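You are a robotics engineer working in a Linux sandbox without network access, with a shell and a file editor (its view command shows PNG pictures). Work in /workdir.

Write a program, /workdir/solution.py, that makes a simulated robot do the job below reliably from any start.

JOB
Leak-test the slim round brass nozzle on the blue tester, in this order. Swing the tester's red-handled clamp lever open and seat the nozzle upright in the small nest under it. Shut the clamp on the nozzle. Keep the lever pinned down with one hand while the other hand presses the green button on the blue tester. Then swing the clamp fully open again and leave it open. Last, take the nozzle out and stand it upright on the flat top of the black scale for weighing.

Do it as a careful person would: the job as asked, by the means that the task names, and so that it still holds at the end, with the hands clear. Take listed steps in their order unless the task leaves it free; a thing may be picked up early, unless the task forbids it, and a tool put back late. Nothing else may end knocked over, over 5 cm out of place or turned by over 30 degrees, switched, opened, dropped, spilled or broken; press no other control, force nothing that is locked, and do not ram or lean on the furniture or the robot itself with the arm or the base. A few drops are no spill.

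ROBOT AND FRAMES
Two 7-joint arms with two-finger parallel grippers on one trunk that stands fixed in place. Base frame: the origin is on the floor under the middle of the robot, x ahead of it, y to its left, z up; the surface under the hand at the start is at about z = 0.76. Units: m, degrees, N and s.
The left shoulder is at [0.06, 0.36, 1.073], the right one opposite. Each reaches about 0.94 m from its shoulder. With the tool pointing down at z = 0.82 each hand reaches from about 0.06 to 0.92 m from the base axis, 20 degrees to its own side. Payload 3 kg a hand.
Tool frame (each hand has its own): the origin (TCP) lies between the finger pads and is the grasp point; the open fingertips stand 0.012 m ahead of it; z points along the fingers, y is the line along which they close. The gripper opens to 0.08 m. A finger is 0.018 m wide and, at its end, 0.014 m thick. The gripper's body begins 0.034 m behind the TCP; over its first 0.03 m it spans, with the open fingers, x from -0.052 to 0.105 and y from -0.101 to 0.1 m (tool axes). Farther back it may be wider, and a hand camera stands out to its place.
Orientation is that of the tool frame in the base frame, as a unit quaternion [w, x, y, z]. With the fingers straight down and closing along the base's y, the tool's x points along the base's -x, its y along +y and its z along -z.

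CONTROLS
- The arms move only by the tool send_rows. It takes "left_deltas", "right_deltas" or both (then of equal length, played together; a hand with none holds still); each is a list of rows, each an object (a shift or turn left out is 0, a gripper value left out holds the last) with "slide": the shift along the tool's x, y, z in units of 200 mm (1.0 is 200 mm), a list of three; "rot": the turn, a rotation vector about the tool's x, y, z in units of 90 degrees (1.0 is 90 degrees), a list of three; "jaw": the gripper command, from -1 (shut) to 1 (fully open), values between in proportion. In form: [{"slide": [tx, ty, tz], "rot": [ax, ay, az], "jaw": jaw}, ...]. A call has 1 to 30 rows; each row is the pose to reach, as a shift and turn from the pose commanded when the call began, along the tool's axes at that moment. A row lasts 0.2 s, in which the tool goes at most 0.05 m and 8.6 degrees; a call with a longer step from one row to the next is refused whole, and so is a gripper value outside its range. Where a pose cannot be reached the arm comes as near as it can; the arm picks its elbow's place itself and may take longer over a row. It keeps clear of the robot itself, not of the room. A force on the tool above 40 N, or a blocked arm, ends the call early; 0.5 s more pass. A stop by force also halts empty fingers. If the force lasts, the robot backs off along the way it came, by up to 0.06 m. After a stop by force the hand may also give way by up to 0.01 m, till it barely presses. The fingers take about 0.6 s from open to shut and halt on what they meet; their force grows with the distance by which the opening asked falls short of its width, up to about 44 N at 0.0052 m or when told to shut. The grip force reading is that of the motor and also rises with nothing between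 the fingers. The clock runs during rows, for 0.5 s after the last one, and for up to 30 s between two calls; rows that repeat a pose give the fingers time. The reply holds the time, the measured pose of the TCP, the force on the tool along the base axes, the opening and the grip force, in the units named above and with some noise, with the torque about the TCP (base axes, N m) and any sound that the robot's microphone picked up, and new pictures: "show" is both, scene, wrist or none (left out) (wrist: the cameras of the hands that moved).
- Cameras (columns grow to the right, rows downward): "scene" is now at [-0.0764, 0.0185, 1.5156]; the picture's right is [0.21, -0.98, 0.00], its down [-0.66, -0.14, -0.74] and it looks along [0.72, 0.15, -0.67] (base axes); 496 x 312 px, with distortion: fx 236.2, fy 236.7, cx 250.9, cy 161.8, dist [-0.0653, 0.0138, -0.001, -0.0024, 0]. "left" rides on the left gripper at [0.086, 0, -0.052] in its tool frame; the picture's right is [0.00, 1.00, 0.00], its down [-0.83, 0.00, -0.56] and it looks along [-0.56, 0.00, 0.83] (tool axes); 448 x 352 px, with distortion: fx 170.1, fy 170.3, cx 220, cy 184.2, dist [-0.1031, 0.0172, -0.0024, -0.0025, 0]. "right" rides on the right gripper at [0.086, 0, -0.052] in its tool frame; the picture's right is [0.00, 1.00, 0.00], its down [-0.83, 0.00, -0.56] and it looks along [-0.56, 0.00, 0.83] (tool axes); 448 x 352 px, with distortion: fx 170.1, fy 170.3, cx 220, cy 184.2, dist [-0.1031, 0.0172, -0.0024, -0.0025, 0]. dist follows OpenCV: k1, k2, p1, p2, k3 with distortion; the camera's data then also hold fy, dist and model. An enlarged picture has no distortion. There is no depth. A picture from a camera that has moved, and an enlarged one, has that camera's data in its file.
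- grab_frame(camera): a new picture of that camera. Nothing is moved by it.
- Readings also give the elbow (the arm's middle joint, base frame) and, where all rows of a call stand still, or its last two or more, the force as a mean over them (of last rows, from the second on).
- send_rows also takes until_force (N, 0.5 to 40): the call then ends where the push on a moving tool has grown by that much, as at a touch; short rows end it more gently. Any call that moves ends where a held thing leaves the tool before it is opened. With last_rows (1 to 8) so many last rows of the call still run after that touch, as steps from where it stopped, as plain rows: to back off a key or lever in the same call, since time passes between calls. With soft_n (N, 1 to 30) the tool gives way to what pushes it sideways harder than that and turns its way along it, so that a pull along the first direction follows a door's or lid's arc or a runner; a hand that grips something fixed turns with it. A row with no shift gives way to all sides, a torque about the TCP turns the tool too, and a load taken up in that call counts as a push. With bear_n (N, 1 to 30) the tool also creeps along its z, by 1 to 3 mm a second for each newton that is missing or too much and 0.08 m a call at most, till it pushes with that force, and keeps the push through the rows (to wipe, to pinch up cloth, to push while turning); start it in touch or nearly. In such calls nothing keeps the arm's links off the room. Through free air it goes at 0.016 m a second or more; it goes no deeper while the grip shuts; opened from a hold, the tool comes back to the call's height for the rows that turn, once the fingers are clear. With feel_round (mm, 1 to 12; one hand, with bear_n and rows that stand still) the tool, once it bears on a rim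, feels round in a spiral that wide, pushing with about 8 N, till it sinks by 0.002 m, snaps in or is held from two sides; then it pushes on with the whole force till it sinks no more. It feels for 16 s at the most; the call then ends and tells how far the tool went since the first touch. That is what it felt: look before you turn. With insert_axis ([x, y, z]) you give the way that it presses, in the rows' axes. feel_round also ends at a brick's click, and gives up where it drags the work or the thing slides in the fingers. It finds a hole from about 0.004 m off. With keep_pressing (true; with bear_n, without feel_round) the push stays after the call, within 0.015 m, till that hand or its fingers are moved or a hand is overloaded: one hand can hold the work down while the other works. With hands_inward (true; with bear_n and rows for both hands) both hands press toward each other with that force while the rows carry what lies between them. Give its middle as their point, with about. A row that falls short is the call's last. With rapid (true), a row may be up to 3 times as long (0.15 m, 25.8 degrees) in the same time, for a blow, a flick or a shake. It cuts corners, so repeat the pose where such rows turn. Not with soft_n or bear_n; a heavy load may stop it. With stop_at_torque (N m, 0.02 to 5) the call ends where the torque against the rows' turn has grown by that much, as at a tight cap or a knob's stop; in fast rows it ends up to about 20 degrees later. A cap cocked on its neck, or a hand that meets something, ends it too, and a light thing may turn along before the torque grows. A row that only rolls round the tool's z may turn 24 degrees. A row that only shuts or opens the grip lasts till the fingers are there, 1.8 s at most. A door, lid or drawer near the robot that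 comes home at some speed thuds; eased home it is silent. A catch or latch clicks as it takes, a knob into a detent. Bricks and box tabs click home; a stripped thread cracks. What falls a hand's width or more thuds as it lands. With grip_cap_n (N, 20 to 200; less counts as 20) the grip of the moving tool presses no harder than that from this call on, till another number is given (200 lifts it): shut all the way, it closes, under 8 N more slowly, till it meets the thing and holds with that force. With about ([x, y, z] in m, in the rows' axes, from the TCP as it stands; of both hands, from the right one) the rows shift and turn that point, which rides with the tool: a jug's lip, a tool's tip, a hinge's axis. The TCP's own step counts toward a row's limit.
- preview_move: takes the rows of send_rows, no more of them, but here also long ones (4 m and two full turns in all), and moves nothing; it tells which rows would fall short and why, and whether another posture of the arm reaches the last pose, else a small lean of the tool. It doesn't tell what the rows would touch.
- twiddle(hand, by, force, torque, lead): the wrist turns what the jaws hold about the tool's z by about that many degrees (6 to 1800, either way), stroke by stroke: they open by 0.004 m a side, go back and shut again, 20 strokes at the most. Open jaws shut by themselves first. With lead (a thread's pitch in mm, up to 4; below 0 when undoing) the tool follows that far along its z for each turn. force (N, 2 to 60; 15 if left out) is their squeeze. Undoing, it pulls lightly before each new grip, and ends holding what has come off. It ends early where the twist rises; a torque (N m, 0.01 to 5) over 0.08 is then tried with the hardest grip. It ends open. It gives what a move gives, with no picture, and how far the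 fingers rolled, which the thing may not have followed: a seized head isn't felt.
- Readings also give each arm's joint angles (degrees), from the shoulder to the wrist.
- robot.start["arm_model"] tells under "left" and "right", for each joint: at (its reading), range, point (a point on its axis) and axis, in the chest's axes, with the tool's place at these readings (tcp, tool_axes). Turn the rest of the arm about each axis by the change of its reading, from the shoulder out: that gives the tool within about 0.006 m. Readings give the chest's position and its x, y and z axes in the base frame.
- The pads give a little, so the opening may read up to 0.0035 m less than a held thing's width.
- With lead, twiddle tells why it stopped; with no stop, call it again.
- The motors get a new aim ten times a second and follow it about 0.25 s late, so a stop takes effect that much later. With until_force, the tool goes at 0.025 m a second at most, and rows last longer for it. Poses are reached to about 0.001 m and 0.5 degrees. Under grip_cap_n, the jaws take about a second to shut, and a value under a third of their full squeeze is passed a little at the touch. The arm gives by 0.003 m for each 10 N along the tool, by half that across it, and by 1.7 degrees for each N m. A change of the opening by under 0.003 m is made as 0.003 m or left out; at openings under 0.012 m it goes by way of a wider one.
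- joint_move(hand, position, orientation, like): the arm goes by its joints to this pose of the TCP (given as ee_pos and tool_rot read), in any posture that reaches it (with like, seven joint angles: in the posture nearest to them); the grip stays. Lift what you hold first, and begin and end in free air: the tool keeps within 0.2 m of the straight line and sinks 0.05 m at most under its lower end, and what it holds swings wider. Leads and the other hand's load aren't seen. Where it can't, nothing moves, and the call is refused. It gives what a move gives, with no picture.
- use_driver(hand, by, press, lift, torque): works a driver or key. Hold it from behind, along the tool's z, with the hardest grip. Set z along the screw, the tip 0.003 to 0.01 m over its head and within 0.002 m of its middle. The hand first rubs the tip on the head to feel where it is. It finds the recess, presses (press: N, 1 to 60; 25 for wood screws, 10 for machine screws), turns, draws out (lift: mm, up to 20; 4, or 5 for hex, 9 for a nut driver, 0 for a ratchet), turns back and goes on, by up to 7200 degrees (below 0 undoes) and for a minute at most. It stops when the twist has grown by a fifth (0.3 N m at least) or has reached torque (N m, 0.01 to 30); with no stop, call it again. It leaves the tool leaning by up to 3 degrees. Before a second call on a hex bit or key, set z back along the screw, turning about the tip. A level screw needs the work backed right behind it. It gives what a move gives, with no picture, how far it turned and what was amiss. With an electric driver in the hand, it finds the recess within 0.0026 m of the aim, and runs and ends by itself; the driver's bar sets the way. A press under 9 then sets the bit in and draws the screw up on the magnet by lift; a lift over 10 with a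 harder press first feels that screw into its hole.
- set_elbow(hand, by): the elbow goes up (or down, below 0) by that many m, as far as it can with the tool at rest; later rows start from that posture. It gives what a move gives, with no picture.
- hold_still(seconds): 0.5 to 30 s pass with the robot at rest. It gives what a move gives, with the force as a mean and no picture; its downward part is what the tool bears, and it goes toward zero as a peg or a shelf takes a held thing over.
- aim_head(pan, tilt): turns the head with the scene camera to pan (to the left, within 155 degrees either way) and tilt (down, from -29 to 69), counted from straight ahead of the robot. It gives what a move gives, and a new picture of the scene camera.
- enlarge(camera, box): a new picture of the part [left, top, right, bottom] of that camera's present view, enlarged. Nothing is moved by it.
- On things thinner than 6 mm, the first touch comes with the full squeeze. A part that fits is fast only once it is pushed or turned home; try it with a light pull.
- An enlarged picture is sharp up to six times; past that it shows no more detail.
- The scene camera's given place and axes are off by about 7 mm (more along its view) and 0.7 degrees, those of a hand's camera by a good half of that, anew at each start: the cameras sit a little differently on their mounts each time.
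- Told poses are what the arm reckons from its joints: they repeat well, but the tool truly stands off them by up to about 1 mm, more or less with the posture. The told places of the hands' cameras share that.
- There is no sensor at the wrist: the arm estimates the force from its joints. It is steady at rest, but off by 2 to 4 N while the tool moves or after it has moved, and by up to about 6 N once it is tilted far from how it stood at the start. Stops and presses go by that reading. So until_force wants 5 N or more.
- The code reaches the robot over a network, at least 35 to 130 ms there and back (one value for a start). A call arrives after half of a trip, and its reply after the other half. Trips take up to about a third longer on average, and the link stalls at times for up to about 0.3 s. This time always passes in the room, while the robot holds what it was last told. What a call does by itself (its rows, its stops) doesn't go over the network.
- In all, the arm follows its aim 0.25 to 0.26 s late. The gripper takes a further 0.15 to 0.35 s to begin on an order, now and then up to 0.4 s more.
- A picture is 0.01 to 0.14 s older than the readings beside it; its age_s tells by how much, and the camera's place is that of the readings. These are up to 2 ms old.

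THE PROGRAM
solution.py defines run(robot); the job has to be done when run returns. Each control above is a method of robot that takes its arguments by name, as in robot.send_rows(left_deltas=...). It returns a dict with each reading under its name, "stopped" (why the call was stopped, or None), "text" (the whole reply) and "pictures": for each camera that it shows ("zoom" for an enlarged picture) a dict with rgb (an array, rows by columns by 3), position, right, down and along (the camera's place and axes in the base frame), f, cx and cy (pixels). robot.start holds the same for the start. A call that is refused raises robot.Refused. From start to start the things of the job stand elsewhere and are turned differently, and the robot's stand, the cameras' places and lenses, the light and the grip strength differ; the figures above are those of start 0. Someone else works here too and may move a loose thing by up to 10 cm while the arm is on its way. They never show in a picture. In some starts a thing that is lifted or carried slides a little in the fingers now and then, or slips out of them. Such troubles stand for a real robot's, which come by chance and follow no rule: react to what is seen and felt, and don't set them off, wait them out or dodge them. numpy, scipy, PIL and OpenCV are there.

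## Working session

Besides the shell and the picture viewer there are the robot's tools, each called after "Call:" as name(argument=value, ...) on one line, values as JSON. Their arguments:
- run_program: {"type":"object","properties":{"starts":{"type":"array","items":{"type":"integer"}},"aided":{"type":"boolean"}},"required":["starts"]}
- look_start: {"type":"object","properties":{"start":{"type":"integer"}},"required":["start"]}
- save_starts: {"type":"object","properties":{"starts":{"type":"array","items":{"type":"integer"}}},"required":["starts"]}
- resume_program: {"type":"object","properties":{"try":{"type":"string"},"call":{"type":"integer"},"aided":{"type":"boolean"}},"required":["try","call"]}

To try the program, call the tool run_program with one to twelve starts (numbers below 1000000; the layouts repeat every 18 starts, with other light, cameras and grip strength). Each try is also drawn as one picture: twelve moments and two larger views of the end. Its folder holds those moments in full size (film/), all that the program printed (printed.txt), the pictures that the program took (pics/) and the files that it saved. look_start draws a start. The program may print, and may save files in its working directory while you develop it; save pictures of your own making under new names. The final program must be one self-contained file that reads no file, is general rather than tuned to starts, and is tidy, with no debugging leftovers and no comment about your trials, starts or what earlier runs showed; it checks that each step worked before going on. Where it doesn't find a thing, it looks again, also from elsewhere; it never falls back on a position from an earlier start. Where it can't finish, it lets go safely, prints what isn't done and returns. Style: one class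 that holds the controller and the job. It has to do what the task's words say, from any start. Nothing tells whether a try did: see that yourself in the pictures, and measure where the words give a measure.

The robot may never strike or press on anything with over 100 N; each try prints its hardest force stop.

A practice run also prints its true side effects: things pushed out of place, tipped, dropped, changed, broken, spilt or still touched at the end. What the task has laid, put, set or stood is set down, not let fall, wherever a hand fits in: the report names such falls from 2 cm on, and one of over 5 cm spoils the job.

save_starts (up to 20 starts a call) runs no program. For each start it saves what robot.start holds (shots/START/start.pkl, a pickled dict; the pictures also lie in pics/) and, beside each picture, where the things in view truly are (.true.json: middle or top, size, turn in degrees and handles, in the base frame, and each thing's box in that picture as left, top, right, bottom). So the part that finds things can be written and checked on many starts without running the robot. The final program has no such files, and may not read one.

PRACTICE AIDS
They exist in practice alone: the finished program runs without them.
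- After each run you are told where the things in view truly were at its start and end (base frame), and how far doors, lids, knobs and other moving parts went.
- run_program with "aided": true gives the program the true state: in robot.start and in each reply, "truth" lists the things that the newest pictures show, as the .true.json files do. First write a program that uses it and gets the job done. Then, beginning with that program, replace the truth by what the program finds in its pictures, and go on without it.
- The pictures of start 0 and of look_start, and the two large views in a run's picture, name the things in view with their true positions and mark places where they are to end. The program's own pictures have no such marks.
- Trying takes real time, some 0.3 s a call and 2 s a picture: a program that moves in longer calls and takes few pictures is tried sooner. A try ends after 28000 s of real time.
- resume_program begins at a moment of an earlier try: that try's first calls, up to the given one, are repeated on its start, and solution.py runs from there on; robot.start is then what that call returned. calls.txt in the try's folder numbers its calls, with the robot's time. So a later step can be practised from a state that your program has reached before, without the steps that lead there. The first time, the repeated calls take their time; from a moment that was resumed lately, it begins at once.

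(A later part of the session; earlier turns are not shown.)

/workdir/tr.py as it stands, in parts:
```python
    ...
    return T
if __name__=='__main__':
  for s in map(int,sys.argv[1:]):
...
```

View /workdir/pics/m_scene0.png

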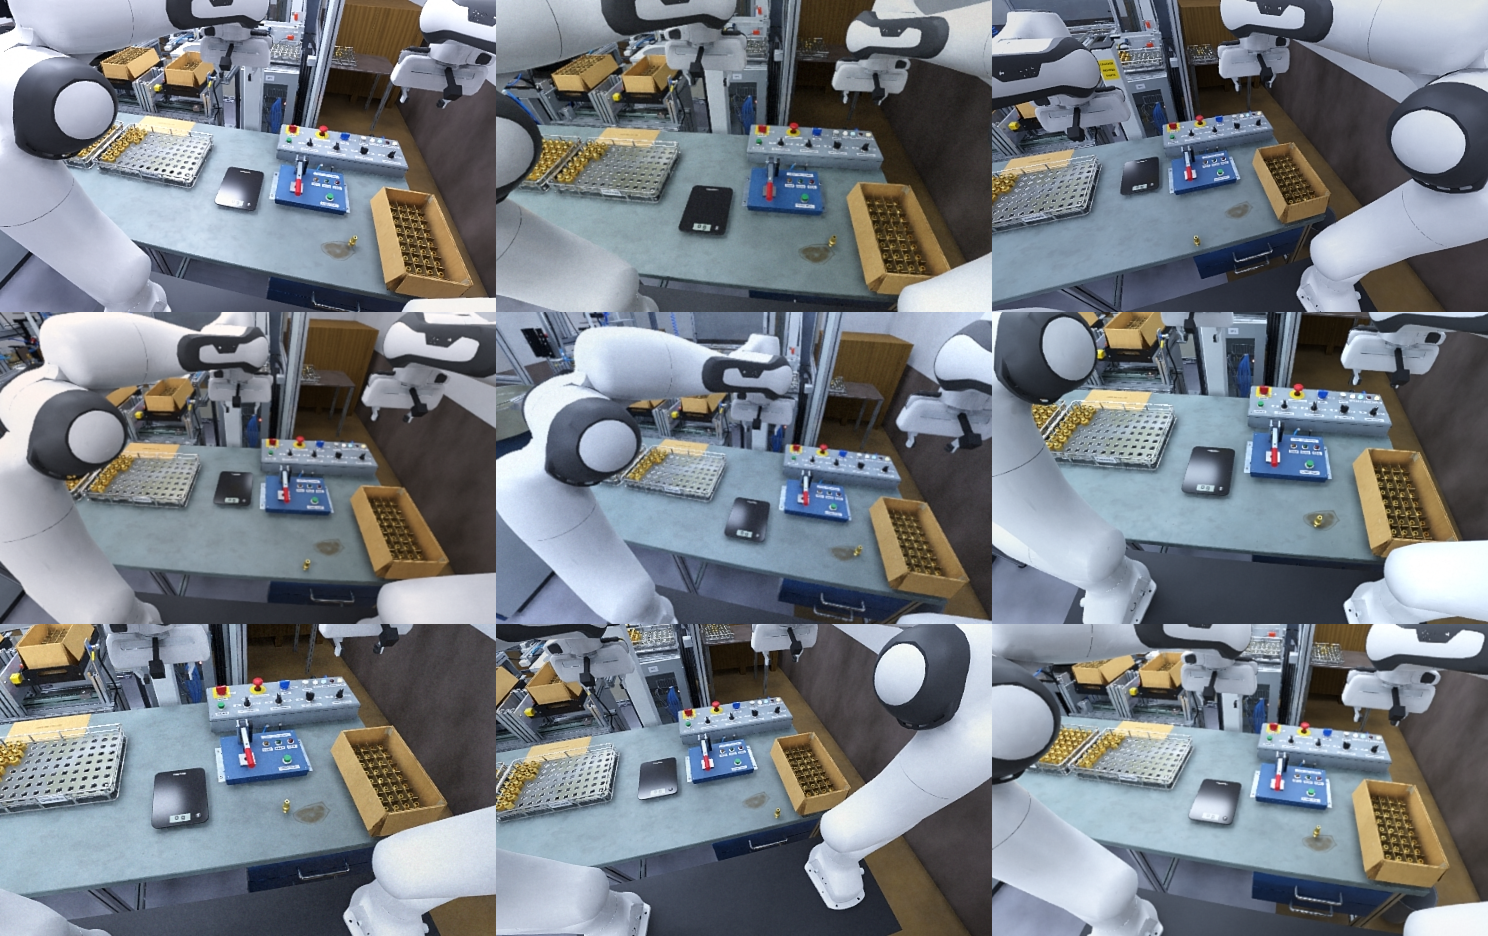

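View /workdir/pics/m_scene1.png

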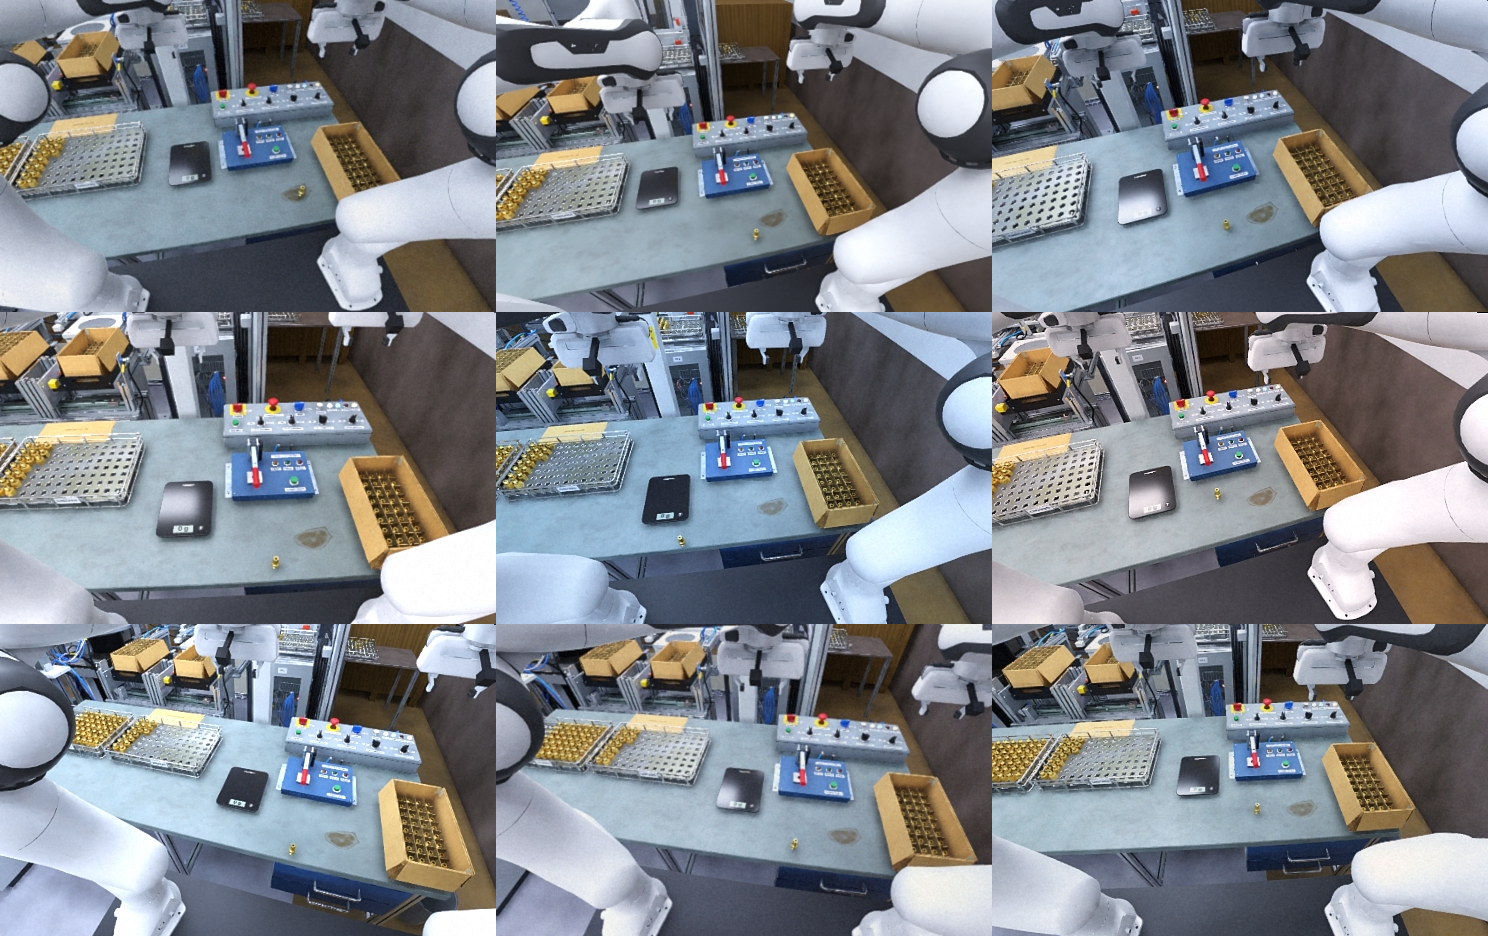

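```bash
cd /workdir; cat > base.py <<'E'
import pickle
import numpy as np, cv2
from scipy.spatial.transform import Rotation as Rot

DOWN = np.array([[-1.,0,0],[0,1,0],[0,0,-1]])
def rot(ax, deg): return Rot.from_euler(ax, deg, degrees=True).as_matrix()
def att(yaw=0, lean=0): return rot('z', yaw) @ rot('y', -lean) @ DOWN
def project(pic, P):
    P=np.atleast_2d(np.asarray(P,float))-pic['position']
    C=np.stack([P@pic['right'],P@pic['down'],P@pic['along']],1)
    K=np.array([[pic['f'],0,pic['cx']],[0,pic.get('fy',pic['f']),pic['cy']],[0,0,1.]])
    return cv2.projectPoints(C,np.zeros(3),np.zeros(3),K,np.asarray(pic.get('dist',np.zeros(5)),float))[0][:,0]
class B:
    def __init__(s, robot):
        s.r=robot; s.st=robot.start; s.log=[]
    def pose(s,h):
        w,x,y,z=s.st[h+'_tool_rot']
        return np.array(s.st[h+'_ee_pos']), Rot.from_quat([x,y,z,w]).as_matrix()
    def rows(s,h,poses,jaw=None):
        p0,R0=s.pose(h); out=[]
        for p,R in poses:
            r={'slide':(R0.T@(p-p0)/0.2).tolist(),'rot':(Rot.from_matrix(R0.T@R).as_rotvec()/(np.pi/2)).tolist()}
            if jaw is not None: r['jaw']=jaw/0.04-1
            out.append(r)
        return out
    def send(s,h,rows,**k):
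        s.st=s.r.send_rows(**{h+'_deltas':rows},**k); s.say(h); return s.st
    def say(s,h):
        st=s.st
        print(h,'t',st['t'],st[h+'_ee_pos'],np.round(Rot.from_matrix(s.pose(h)[1]@DOWN.T).as_euler('xyz',degrees=True),1),'F',st[h+'_force'],'T',st[h+'_torque'],'op',st[h+'_opening'],st[h+'_grasp_force'],'J',st[h+'_joint angles'],'stop',st['stopped'],{k:v for k,v in st.items() if not k.startswith(('left_','right_','chest','head')) and k not in('t','text','stopped','pictures','truth','arm_model')})
    def move(s,h,p,R=None,jaw=None,step=0.04,turn=7,**k):
        p=np.array(p,float)
        while True:
            p0,R0=s.pose(h)
            if R is None: R=R0
            rv=Rot.from_matrix(R0.T@R).as_rotvec()
            n=int(max(1,np.ceil(np.linalg.norm(p-p0)/step),np.ceil(np.degrees(np.linalg.norm(rv))/turn)))
            poses=[(p0+(p-p0)*i/n,R0@Rot.from_rotvec(rv*i/n).as_matrix()) for i in range(1,min(n,30)+1)]
            s.send(h,s.rows(h,poses,jaw),**k)
            if n<=30 or s.st['stopped']: return s.st
    def jaw(s,h,w,**k):
        return s.send(h,[{'jaw':w/0.04-1}]*2,**k)
    def grab(s,c,tag=''):
        r=s.r.grab_frame(camera=c); p=r['pictures'][c]; s.log.append((tag,c,p,r.get('truth'),{k:v for k,v in s.st.items() if k not in('pictures',)})); return p
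    def zoom(s,c,pic,P,half,tag=''):
        u,v=project(pic,P)[0]; H,W=pic['rgb'].shape[:2]
        u=np.clip(u,half,W-half); v=np.clip(v,half,H-half)
        r=s.r.enlarge(camera=c,box=[int(u-half),int(v-half),int(u+half),int(v+half)]); p=r['pictures']['zoom']
        s.log.append((tag,c+'zoom',p,r.get('truth'),{k:v for k,v in s.st.items() if k not in('pictures',)})); return p
    def dump(s): pickle.dump(s.log,open('log.pkl','wb'))
E
cat base.py > solution.py; cat >> solution.py <<'E'
def run(robot):
    b=B(robot)
    N=np.array([0.585,-0.05,0.795]); Z=np.array([0.396,-0.266,0.785])
    sc=robot.start['pictures']['scene']
    z=b.zoom('scene',sc,N+[0,-0.05,0.03],45)
    print({k:(v if k!='rgb' else v.shape) for k,v in z.items()})
    b.zoom('scene',sc,Z,20)
    b.zoom('scene',sc,[0.56,0.18,0.778],35)
    r=robot.grab_frame(camera='left'); print(r['text'], r.keys())
    b.move('left',[0.60,0.06,0.93],att(-90,20))
    print(b.st['text'])
    p=b.grab('left'); b.zoom('left',p,N+[0,0,0.04],110); b.zoom('left',p,N+[0,0,0.02],40)
    b.move('left',[0.55,0.25,1.1],att(0,0))
    b.move('right',Z+[0,0,0.09],att(0,0))
    p=b.grab('right'); b.zoom('right',p,Z,40)
    b.move('right',Z+[-0.07,0,0.09],att(0,0))
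    b.move('right',Z+[-0.07,0,0.02],att(0,20))
    p=b.grab('right'); b.zoom('right',p,Z,45)
    b.move('right',Z+[-0.07,0,0.2],att(0,0))
    b.move('right',[0.55,-0.12,0.95],att(0,0))
    p=b.grab('right'); b.zoom('right',p,N+[0,-0.07,0.02],140)
    b.dump()
E
```

```text
(no output)
```

Call:
run_program(starts=[0], aided=true)

```text
start 0: the program ran to its end; ended at 17 s after 20 calls; force stops 1, the hardest at 40 N; side effects: none; picture: runs/003_start0/film.png
truly, at the start (base frame, m): leak tester clamp middle [0.582, -0.05, 0.868], turned to -0.0 degrees (shut 0.0, open 100.0); brass nozzle middle [0.396, -0.266, 0.785], turned 7.0 degrees; leak tester nest top [0.585, -0.05, 0.795], turned -90.0 degrees; leak test start button middle [0.565, -0.185, 0.808], slid to -0.0 (shut 0.0, open 0.005); parts scale pan top [0.579, 0.18, 0.778], turned -90.0 degrees; full carton left flap middle [0.422, -0.357, 0.844], turned to 258.0 degrees (shut 0.0, open 240.0); full carton back flap middle [0.596, -0.458, 0.84], turned to 260.0 degrees (shut 0.0, open 240.0)
truly, at the end (base frame, m): leak tester clamp middle [0.582, -0.05, 0.868], turned to -0.0 degrees (shut 0.0, open 100.0); brass nozzle middle [0.396, -0.266, 0.785], turned 7.0 degrees; leak tester nest top [0.585, -0.05, 0.795], turned -90.0 degrees; leak test start button middle [0.565, -0.185, 0.808], slid to -0.0 (shut 0.0, open 0.005); parts scale pan top [0.579, 0.18, 0.778], turned -90.0 degrees; full carton left flap middle [0.422, -0.358, 0.843], turned to 259.2 degrees (shut 0.0, open 240.0); parts scale tare button middle [0.475, 0.125, 0.779], slid to -0.0 (shut 0.0, open 0.002); left drawer selector middle [0.84, -0.09, 0.853], turned to 0.0 degrees (shut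 -50.0, open 50.0); right drawer selector middle [0.84, -0.215, 0.853], turned to 0.0 degrees (shut -50.0, open 50.0); index table button middle [0.842, 0.01, 0.848], slid to -0.0 (shut 0.0, open 0.005); parts scale middle [0.561, 0.18, 0.769], turned -90.0 degrees; full carton back flap middle [0.596, -0.458, 0.84], turned to 260.0 degrees (shut 0.0, open 240.0); left shuttle selector middle [0.84, -0.34, 0.853], turned to 50.0 degrees (shut -50.0, open 50.0); full carton middle [0.422, -0.458, 0.822], turned -90.0 degrees; cardboard divider middle [0.422, -0.458, 0.792], turned -90.0 degrees; upper bench drawer middle [0.427, -0.245, 0.594], slid to 0.0 (shut 0.0, open 0.39)
truly, parts that move: leak tester clamp turns from 0 (shut) to 100 (open) degrees: -0 at the start, -0 to -0 on the way, -0 at the end; leak test start button slides from 0 (shut) to 5 (open) mm: -0 at the start, -0 to -0 on the way, -0 at the end; full carton left flap turns from 0 (shut) to 240 (open) degrees: 258 at the start, 258 to 259.2 on the way, 259.2 at the end; full carton back flap turns from 0 (shut) to 240 (open) degrees: 260 at the start, 260 to 260 on the way, 260 at the end; parts scale tare button slides from 0 (shut) to 2 (open) mm: -0 at the start, -0 to -0 on the way, -0 at the end; index table button slides from 0 (shut) to 5 (open) mm: -0 at the start, -0 to -0 on the way, -0 at the end; left drawer selector turns from -50 (shut) to 50 (open) degrees: 0 at the start, 0 to 0 on the way, 0 at the end; main switch turns from -90 (shut) to 0 (open) degrees: -90 at the start, -90 to -90 on the way, -90 at the end
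0.16, -0.06]
left_opening: 0.08
left_grasp_force: 0.0
left_joint angles: [12.8, 19.4, 14.0, 118.1, 22.6, 36.1, -81.9]
left_elbow: [0.232, 0.3, 1.3439]
right_ee_pos: [0.5466, -0.3209, 1.2555]
right_tool_rot: [0.0, 0.0, 1.0, 0.0]
right_force: [-0.2, -0.2, 1.1]
right_torque: [-0.01, 0.1, 0.12]
right_opening: 0.08
right_grasp_force: 0.1
right_joint angles: [0.1, -12.4, 3.9, 105.3, 0.8, 87.2, 3.9]
right_elbow: [0.0721, -0.354, 1.3988]
left joints allow a turn about the tool's z of: [180.0, -210.0]
chest position: [-0.0002, -0.0, 1.0729]
chest axes: [[1.0, 0.0, 0.0002], [0.0, 1.0, -0.0001], [-0.0002, 0.0001, 1.0]]
head pan, tilt: [11.9, 42.2]
left t 7.4 [0.5497, 0.2501, 1.0996] [0.  0.1 0.2] F [0.9, 0.3, -1.1] T [-0.08, 0.04, 0.22] op 0.08 0.0 J [9.2, -8.9, 3.3, 124.5, 0.5, 64.6, 12.4] stop None {"left joints allow a turn about the tool's z of": [220.0, -110.0]}
right t 10.2 [0.3962, -0.2656, 0.8743] [-0.1  0.1 -0. ] F [-1.2, 0.5, 0.6] T [-0.17, -0.13, 0.07] op 0.08 0.0 J [5.3, -9.6, 11.6, 165.3, 4.6, 24.3, 12.5] stop None {"right joints allow a turn about the tool's z of": [110.0, -230.0]}
right t 12.1 [0.3263, -0.2664, 0.8754] [ 0.2 -0.1 -0. ] F [0.3, -0.2, 1.5] T [0.11, 0.14, 0.08] op 0.08 0.1 J [-24.0, -33.0, 59.9, 173.6, 52.6, 36.5, -14.9] stop None {"right joints allow a turn about the tool's z of": [140.0, -190.0]}
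right t 13.2 [0.3265, -0.266, 0.8477] [-0.3 -7.7 -0.1] F [-1.9, 1.7, 0.8] T [-0.29, 0.0, -0.04] op 0.08 0.1 J [-35.7, -37.6, 84.0, 173.3, 81.1, 31.7, -29.4] stop stopped in row 3 (right hand): the force on the tool passed its limit at 40 N (the readings are from after the stop); the commanded pose is now the measured one {"right joints allow a turn about the tool's z of": [150.0, -180.0], 'stops so far': '1, the hardest at 40 N', 'stopped in row 3 (right hand)': 'the force on the tool passed its limit at 40 N (the readings are from after the stop); the commanded pose is now the measured one'}
right t 14.8 [0.3258, -0.2668, 0.9843] [ 0.3 -0.5 -0. ] F [-0.6, 0.4, -0.2] T [-0.19, -0.19, -0.04] op 0.08 0.1 J [-33.5, -71.1, 56.2, 167.1, 53.8, 78.2, -22.7] stop None {"right joints allow a turn about the tool's z of": [150.0, -280.0], 'stops so far': '1, the hardest at 40 N'}
right t 16.8 [0.5495, -0.1188, 0.9495] [-0.2  0.5 -0.1] F [-0.8, -0.5, 0.4] T [0.03, -0.11, 0.13] op 0.08 0.0 J [-77.6, -54.4, 93.7, 121.6, 59.7, 69.9, -12.3] stop None {"right joints allow a turn about the tool's z of": [130.0, -220.0], 'stops so far': '1, the hardest at 40 N'}
```

```bash
cd /workdir; ls runs/003_start0 runs/003_start0/pics; head -c 2500 runs/003_start0/printed.txt; cat runs/003_start0/calls.txt | cut -c1-150; python3 -c "
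import cv2,glob
for f in sorted(glob.glob('runs/003_start0/pics/*.png')): print(f,cv2.imread(f).shape)"
```

```text
runs/003_start0:
calls.txt
film
film.png
log.pkl
pics
printed.txt
solution.py

runs/003_start0/pics:
000_left.json
000_left.png
000_right.json
000_right.png
000_scene.json
000_scene.png
001_zoom.json
001_zoom.png
002_zoom.json
002_zoom.png
003_zoom.json
003_zoom.png
004_left.json
004_left.png
006_left.json
006_left.png
007_zoom.json
007_zoom.png
008_zoom.json
008_zoom.png
012_right.json
012_right.png
013_zoom.json
013_zoom.png
017_right.json
017_right.png
018_zoom.json
018_zoom.png
021_right.json
021_right.png
022_zoom.json
022_zoom.png
{'position': array([-0.0764,  0.0184,  1.5156]), 'right': array([ 0.2067, -0.9784,  0.    ]), 'down': array([-0.6573, -0.1388, -0.7407]), 'along': array([ 0.7247,  0.1531, -0.6718]), 'f': 802.9, 'cx': 29.0, 'cy': 74.9, 'age_s': 0.048, 'rgb': (312, 496, 3)}
taken dict_keys(['stopped', 'text', 'taken', 'truth', 'pictures'])
left t 3.7 [0.6006, 0.0601, 0.9305] [  0.3 -19.9 -90.1] F [-0.3, 0.0, -1.8] T [-0.3, -0.16, -0.06] op 0.08 0.0 J [12.8, 19.4, 14.0, 118.1, 22.6, 36.1, -81.9] stop None {"left joints allow a turn about the tool's z of": [180.0, -210.0]}
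t: 3.7
left_ee_pos: [0.6006, 0.0601, 0.9305]
left_tool_rot: [0.124, 0.697, 0.696, -0.121]
left_force: [-0.3, 0.0, -1.8]
left_torque: [-0.3, -0.16, -0.06]
left_opening: 0.08
left_grasp_force: 0.0
left_joint angles: [12.8, 19.4, 14.0, 118.1, 22.6, 36.1, -81.9]
left_elbow: [0.232, 0.3, 1.3439]
right_ee_pos: [0.5466, -0.3209, 1.2555]
right_tool_rot: [0.0, 0.0, 1.0, 0.0]
right_force: [-0.2, -0.2, 1.1]
right_torque: [-0.01, 0.1, 0.12]
right_opening: 0.08
right_grasp_force: 0.1
right_joint angles: [0.1, -12.4, 3.9, 105.3, 0.8, 87.2, 3.9]
right_elbow: [0.0721, -0.354, 1.3988]
left joints allow a turn about the tool's z of: [180.0, -210.0]
chest position: [-0.0002, -0.0, 1.0729]
chest axes: [[1.0, 0.0, 0.0002], [0.0, 1.0, -0.0001], [-0.0002, 0.0001, 1.0]]
head pan, tilt: [11.9, 42.2]
left t 7.4 [0.5497, 0.2501, 1.0996] [0.  0.1 0.2] F [0.9, 0.3, -1.1] T [-0.08, 0.04, 0.22] op 0.08 0.0 J [9.2, -8.9, 3.3, 124.5, 0.5, 64.6, 12.4] stop None {"left joints allow a turn about the tool's z of": [220.0, -110.0]}
right t 10.2 [0.3962, -0.2656, 0.8743] [-0.1  0.1 -0. ] F [-1.2, 0.5, 0.6] T [-0.17, -0.13, 0.07] op 0.08 0.0 J [5.3, -9.6, 11.6, 165.3, 4.6, 24.3, 12.5] stop None {"right joints allow a turn about the tool's z of": [110.0, -230.0]}
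right t 12.1 [0.3263, -0.2664, 0.8754] [ 0.2 -0.1 -0. ] F [0.3, -0.2, 1.5] T [0.11, 0.14, 0.08] op 0.08 0.1 J [-24.0, -33.0, 59.9, 173.6, 52.6, 36.5, -14.9] stop None {"right joints allow a turn about the tool's z of": [140.0, -190.0]}
right t 13.2 [0.3265, -0.266, 0.8477] [-0.3 -7.7 -0.1] F [-1.9, 1.7, 0.8] T [-0.29, 0.0, -0.04] op 0.08 0.1 J [-35.7, -37.6, 84.0, 173.3, 81.1, 31.7, -29.4] stop stopped in row 3 (right hand): the force on the tool passed its limit at 40 N (the readings are from after the stop); the commanded pose is now the measured one {"right joints allow a turn about the tool's z of": [150.0, -180.0], 'stops so far': '1, the hardest at 40 N', 'stopped in row 3 (right ha1 0.1 s enlarge
2 0.1 s enlarge
3 0.2 s enlarge
4 0.3 s grab_frame
5 3.7 s send_rows
6 3.8 s grab_frame
7 3.9 s enlarge
8 3.9 s enlarge
9 7.4 s send_rows
10 10.2 s send_rows
11 10.2 s grab_frame
12 10.3 s enlarge
13 12.1 s send_rows
14 13.2 s send_rows
15 13.3 s grab_frame
16 13.4 s enlarge
17 14.8 s send_rows
18 16.8 s send_rows
19 16.9 s grab_frame
20 17.0 s enlarge
runs/003_start0/pics/000_left.png (352, 448, 3)
runs/003_start0/pics/000_right.png (352, 448, 3)
runs/003_start0/pics/000_scene.png (312, 496, 3)
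runs/003_start0/pics/001_zoom.png (312, 496, 3)
runs/003_start0/pics/002_zoom.png (312, 496, 3)
runs/003_start0/pics/003_zoom.png (312, 496, 3)
runs/003_start0/pics/004_left.png (352, 448, 3)
runs/003_start0/pics/006_left.png (352, 448, 3)
runs/003_start0/pics/007_zoom.png (352, 448, 3)
runs/003_start0/pics/008_zoom.png (352, 448, 3)
runs/003_start0/pics/012_right.png (352, 448, 3)
runs/003_start0/pics/013_zoom.png (352, 448, 3)
runs/003_start0/pics/017_right.png (352, 448, 3)
runs/003_start0/pics/018_zoom.png (352, 448, 3)
runs/003_start0/pics/021_right.png (352, 448, 3)
runs/003_start0/pics/022_zoom.png (352, 448, 3)
```

View /workdir/runs/003_start0/film.png

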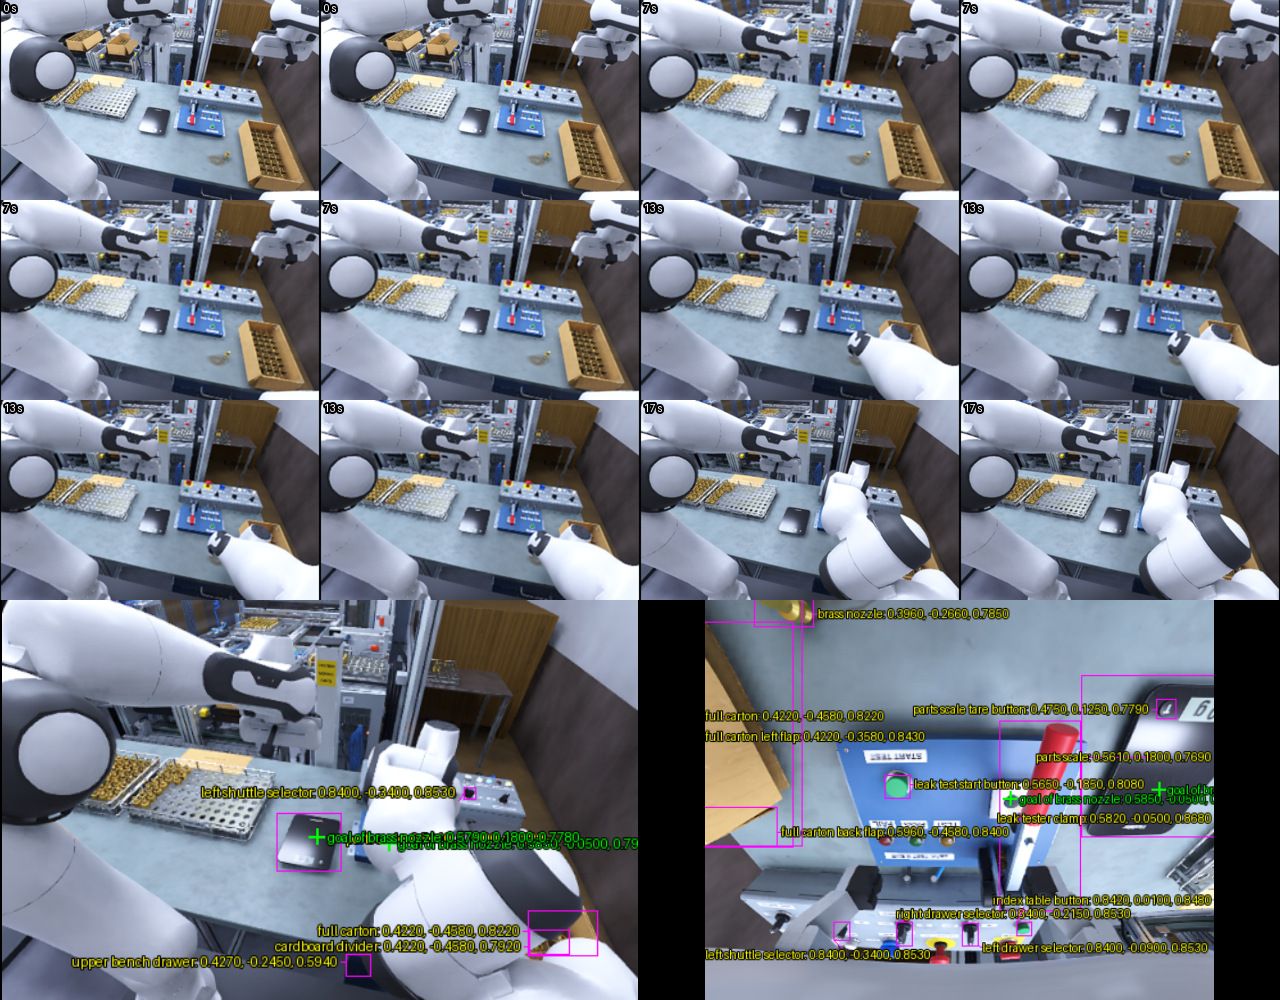

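```bash
cd /workdir; cat > mont.py <<'E'
import sys,cv2,numpy as np,os
def mont(fs,out,cols=3,scale=1.0):
    ims=[]
    for f in fs:
        im=cv2.imread(f) if isinstance(f,str) else f.copy()
        im=cv2.resize(im,None,fx=scale,fy=scale,interpolation=cv2.INTER_CUBIC if scale>1 else cv2.INTER_AREA)
        if isinstance(f,str): cv2.putText(im,'/'.join(f.split('/')[-3::2])[-32:-4],(3,12),0,0.42,(0,255,255),1)
        ims.append(im)
    H=max(i.shape[0] for i in ims); W=max(i.shape[1] for i in ims)
    rows=(len(ims)+cols-1)//cols
    M=np.zeros((rows*H,cols*W,3),np.uint8)
    for k,i in enumerate(ims): M[k//cols*H:k//cols*H+i.shape[0],k%cols*W:k%cols*W+i.shape[1]]=i
    cv2.imwrite(out,M)
if __name__=='__main__': mont(sys.argv[4:],sys.argv[1],int(sys.argv[2]),float(sys.argv[3]))
E
cd runs/003_start0/pics; python3 /workdir/mont.py /workdir/pics/a.png 3 1.1 001_zoom.png 002_zoom.png 003_zoom.png 006_left.png 007_zoom.png 008_zoom.png 012_right.png 013_zoom.png 018_zoom.png 017_right.png 021_right.png 022_zoom.png
```

```text
(no output)
```

View /workdir/pics/a.png

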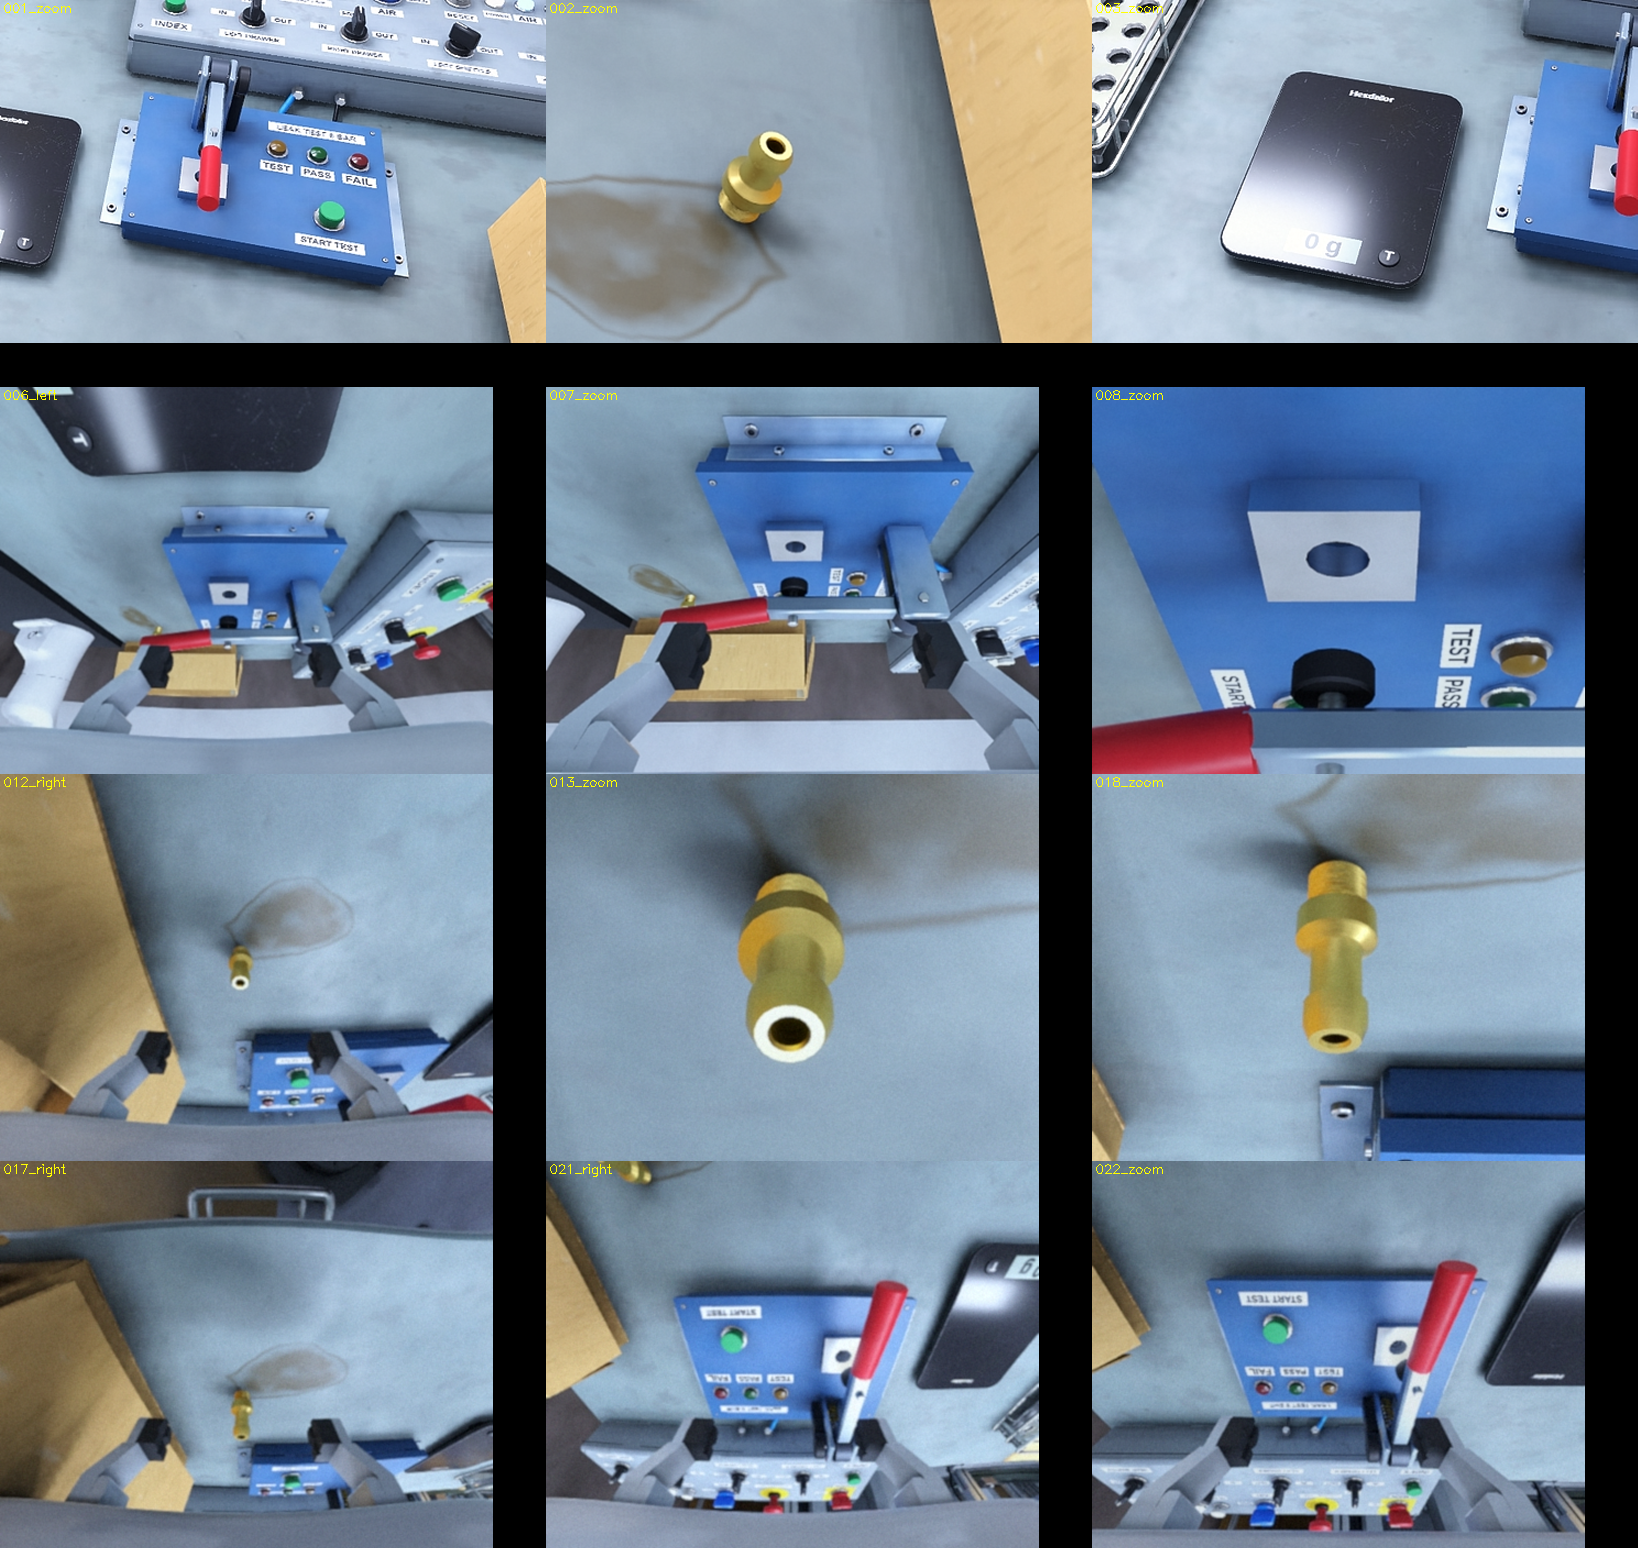

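```bash
cd /workdir; cat > tools.py <<'E'
import json,pickle,numpy as np,cv2
from base import project
def load(path):
    p=json.load(open(path+'.json'))
    for k in('position','right','down','along','dist'):
        if k in p: p[k]=np.array(p[k],float)
    p['rgb']=cv2.imread(path+'.png')[...,::-1].copy(); return p
def ray(pic,uv):
    K=np.array([[pic['f'],0,pic['cx']],[0,pic.get('fy',pic['f']),pic['cy']],[0,0,1.]])
    n=cv2.undistortPoints(np.array(uv,float).reshape(-1,1,2),K,np.asarray(pic.get('dist',np.zeros(5)),float))[:,0]
    return n[:,:1]*pic['right']+n[:,1:]*pic['down']+pic['along']
def plane(pic,uv,z,ax=2):
    d=ray(pic,uv); return pic['position']+d*((z-pic['position'][ax])/d[:,ax])[:,None]
def rect(pic,o,eu,ev,nu,nv):
    u,v=np.meshgrid(np.arange(nu),np.arange(nv))
    P=np.array(o)+u[...,None]*np.array(eu)+v[...,None]*np.array(ev)
    m=project(pic,P.reshape(-1,3)).reshape(nv,nu,2).astype(np.float32)
    return cv2.remap(pic['rgb'],m[...,0],m[...,1],cv2.INTER_CUBIC)
def grid(im,step):
    im=im.copy(); im[::step]=im[::step]*0.6+np.array([100,100,0]); im[:,::step]=im[:,::step]*0.6+np.array([100,100,0]); return im
E
python3 -c "
from tools import *
from mont import mont
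d='runs/003_start0/pics/'
p=load(d+'008_zoom')
print(p['f'],p['cx'],p['cy'])
c=[(1249,511),(1419,511),(1416,601),(1267,601),(1306,559),(1370,559),(1338,541),(1338,577)]
uv=(np.array(c)-[1092,387])/1.1
for z in(0.805,0.81):print(plane(p,uv,z).round(4))
print(plane(p,(np.array([(1250,480),(1420,480)])-[1092,387])/1.1,0.795).round(4))
p=load(d+'007_zoom')
a=grid(rect(p,[0.46,-0.05,0.92],[0.0004,0,0],[0,0,-0.0004],700,400),25)
p=load(d+'018_zoom')
b=grid(rect(p,[0.396,-0.246,0.82],[0,-0.0001,0],[0,0,-0.0001],400,700),50)
p=load(d+'022_zoom')
c=grid(rect(p,[0.735,0.05,0.795],[0,-0.0005,0],[-0.0005,0,0],700,500),20)
p=load(d+'001_zoom')
e=grid(rect(p,[0.735,0.05,0.795],[0,-0.0005,0],[-0.0005,0,0],700,500),20)
mont([x[...,::-1] for x in(a,b,c,e)],'pics/a.png',2)
"
```

```text
738.9 272.5 136.2
[[ 0.5592 -0.0268  0.805 ]
 [ 0.6085 -0.0269  0.805 ]
 [ 0.6089 -0.0769  0.805 ]
 [ 0.5583 -0.0767  0.805 ]
 [ 0.5737 -0.0515  0.805 ]
 [ 0.5938 -0.0516  0.805 ]
 [ 0.5842 -0.0418  0.805 ]
 [ 0.5832 -0.0619  0.805 ]]
[[ 0.5606 -0.0203  0.81  ]
 [ 0.6082 -0.0205  0.81  ]
 [ 0.6086 -0.0687  0.81  ]
 [ 0.5598 -0.0685  0.81  ]
 [ 0.5746 -0.0442  0.81  ]
 [ 0.594  -0.0443  0.81  ]
 [ 0.5848 -0.0348  0.81  ]
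 [ 0.5838 -0.0542  0.81  ]]
[[ 0.5588 -0.0248  0.795 ]
 [ 0.609  -0.0249  0.795 ]]
```

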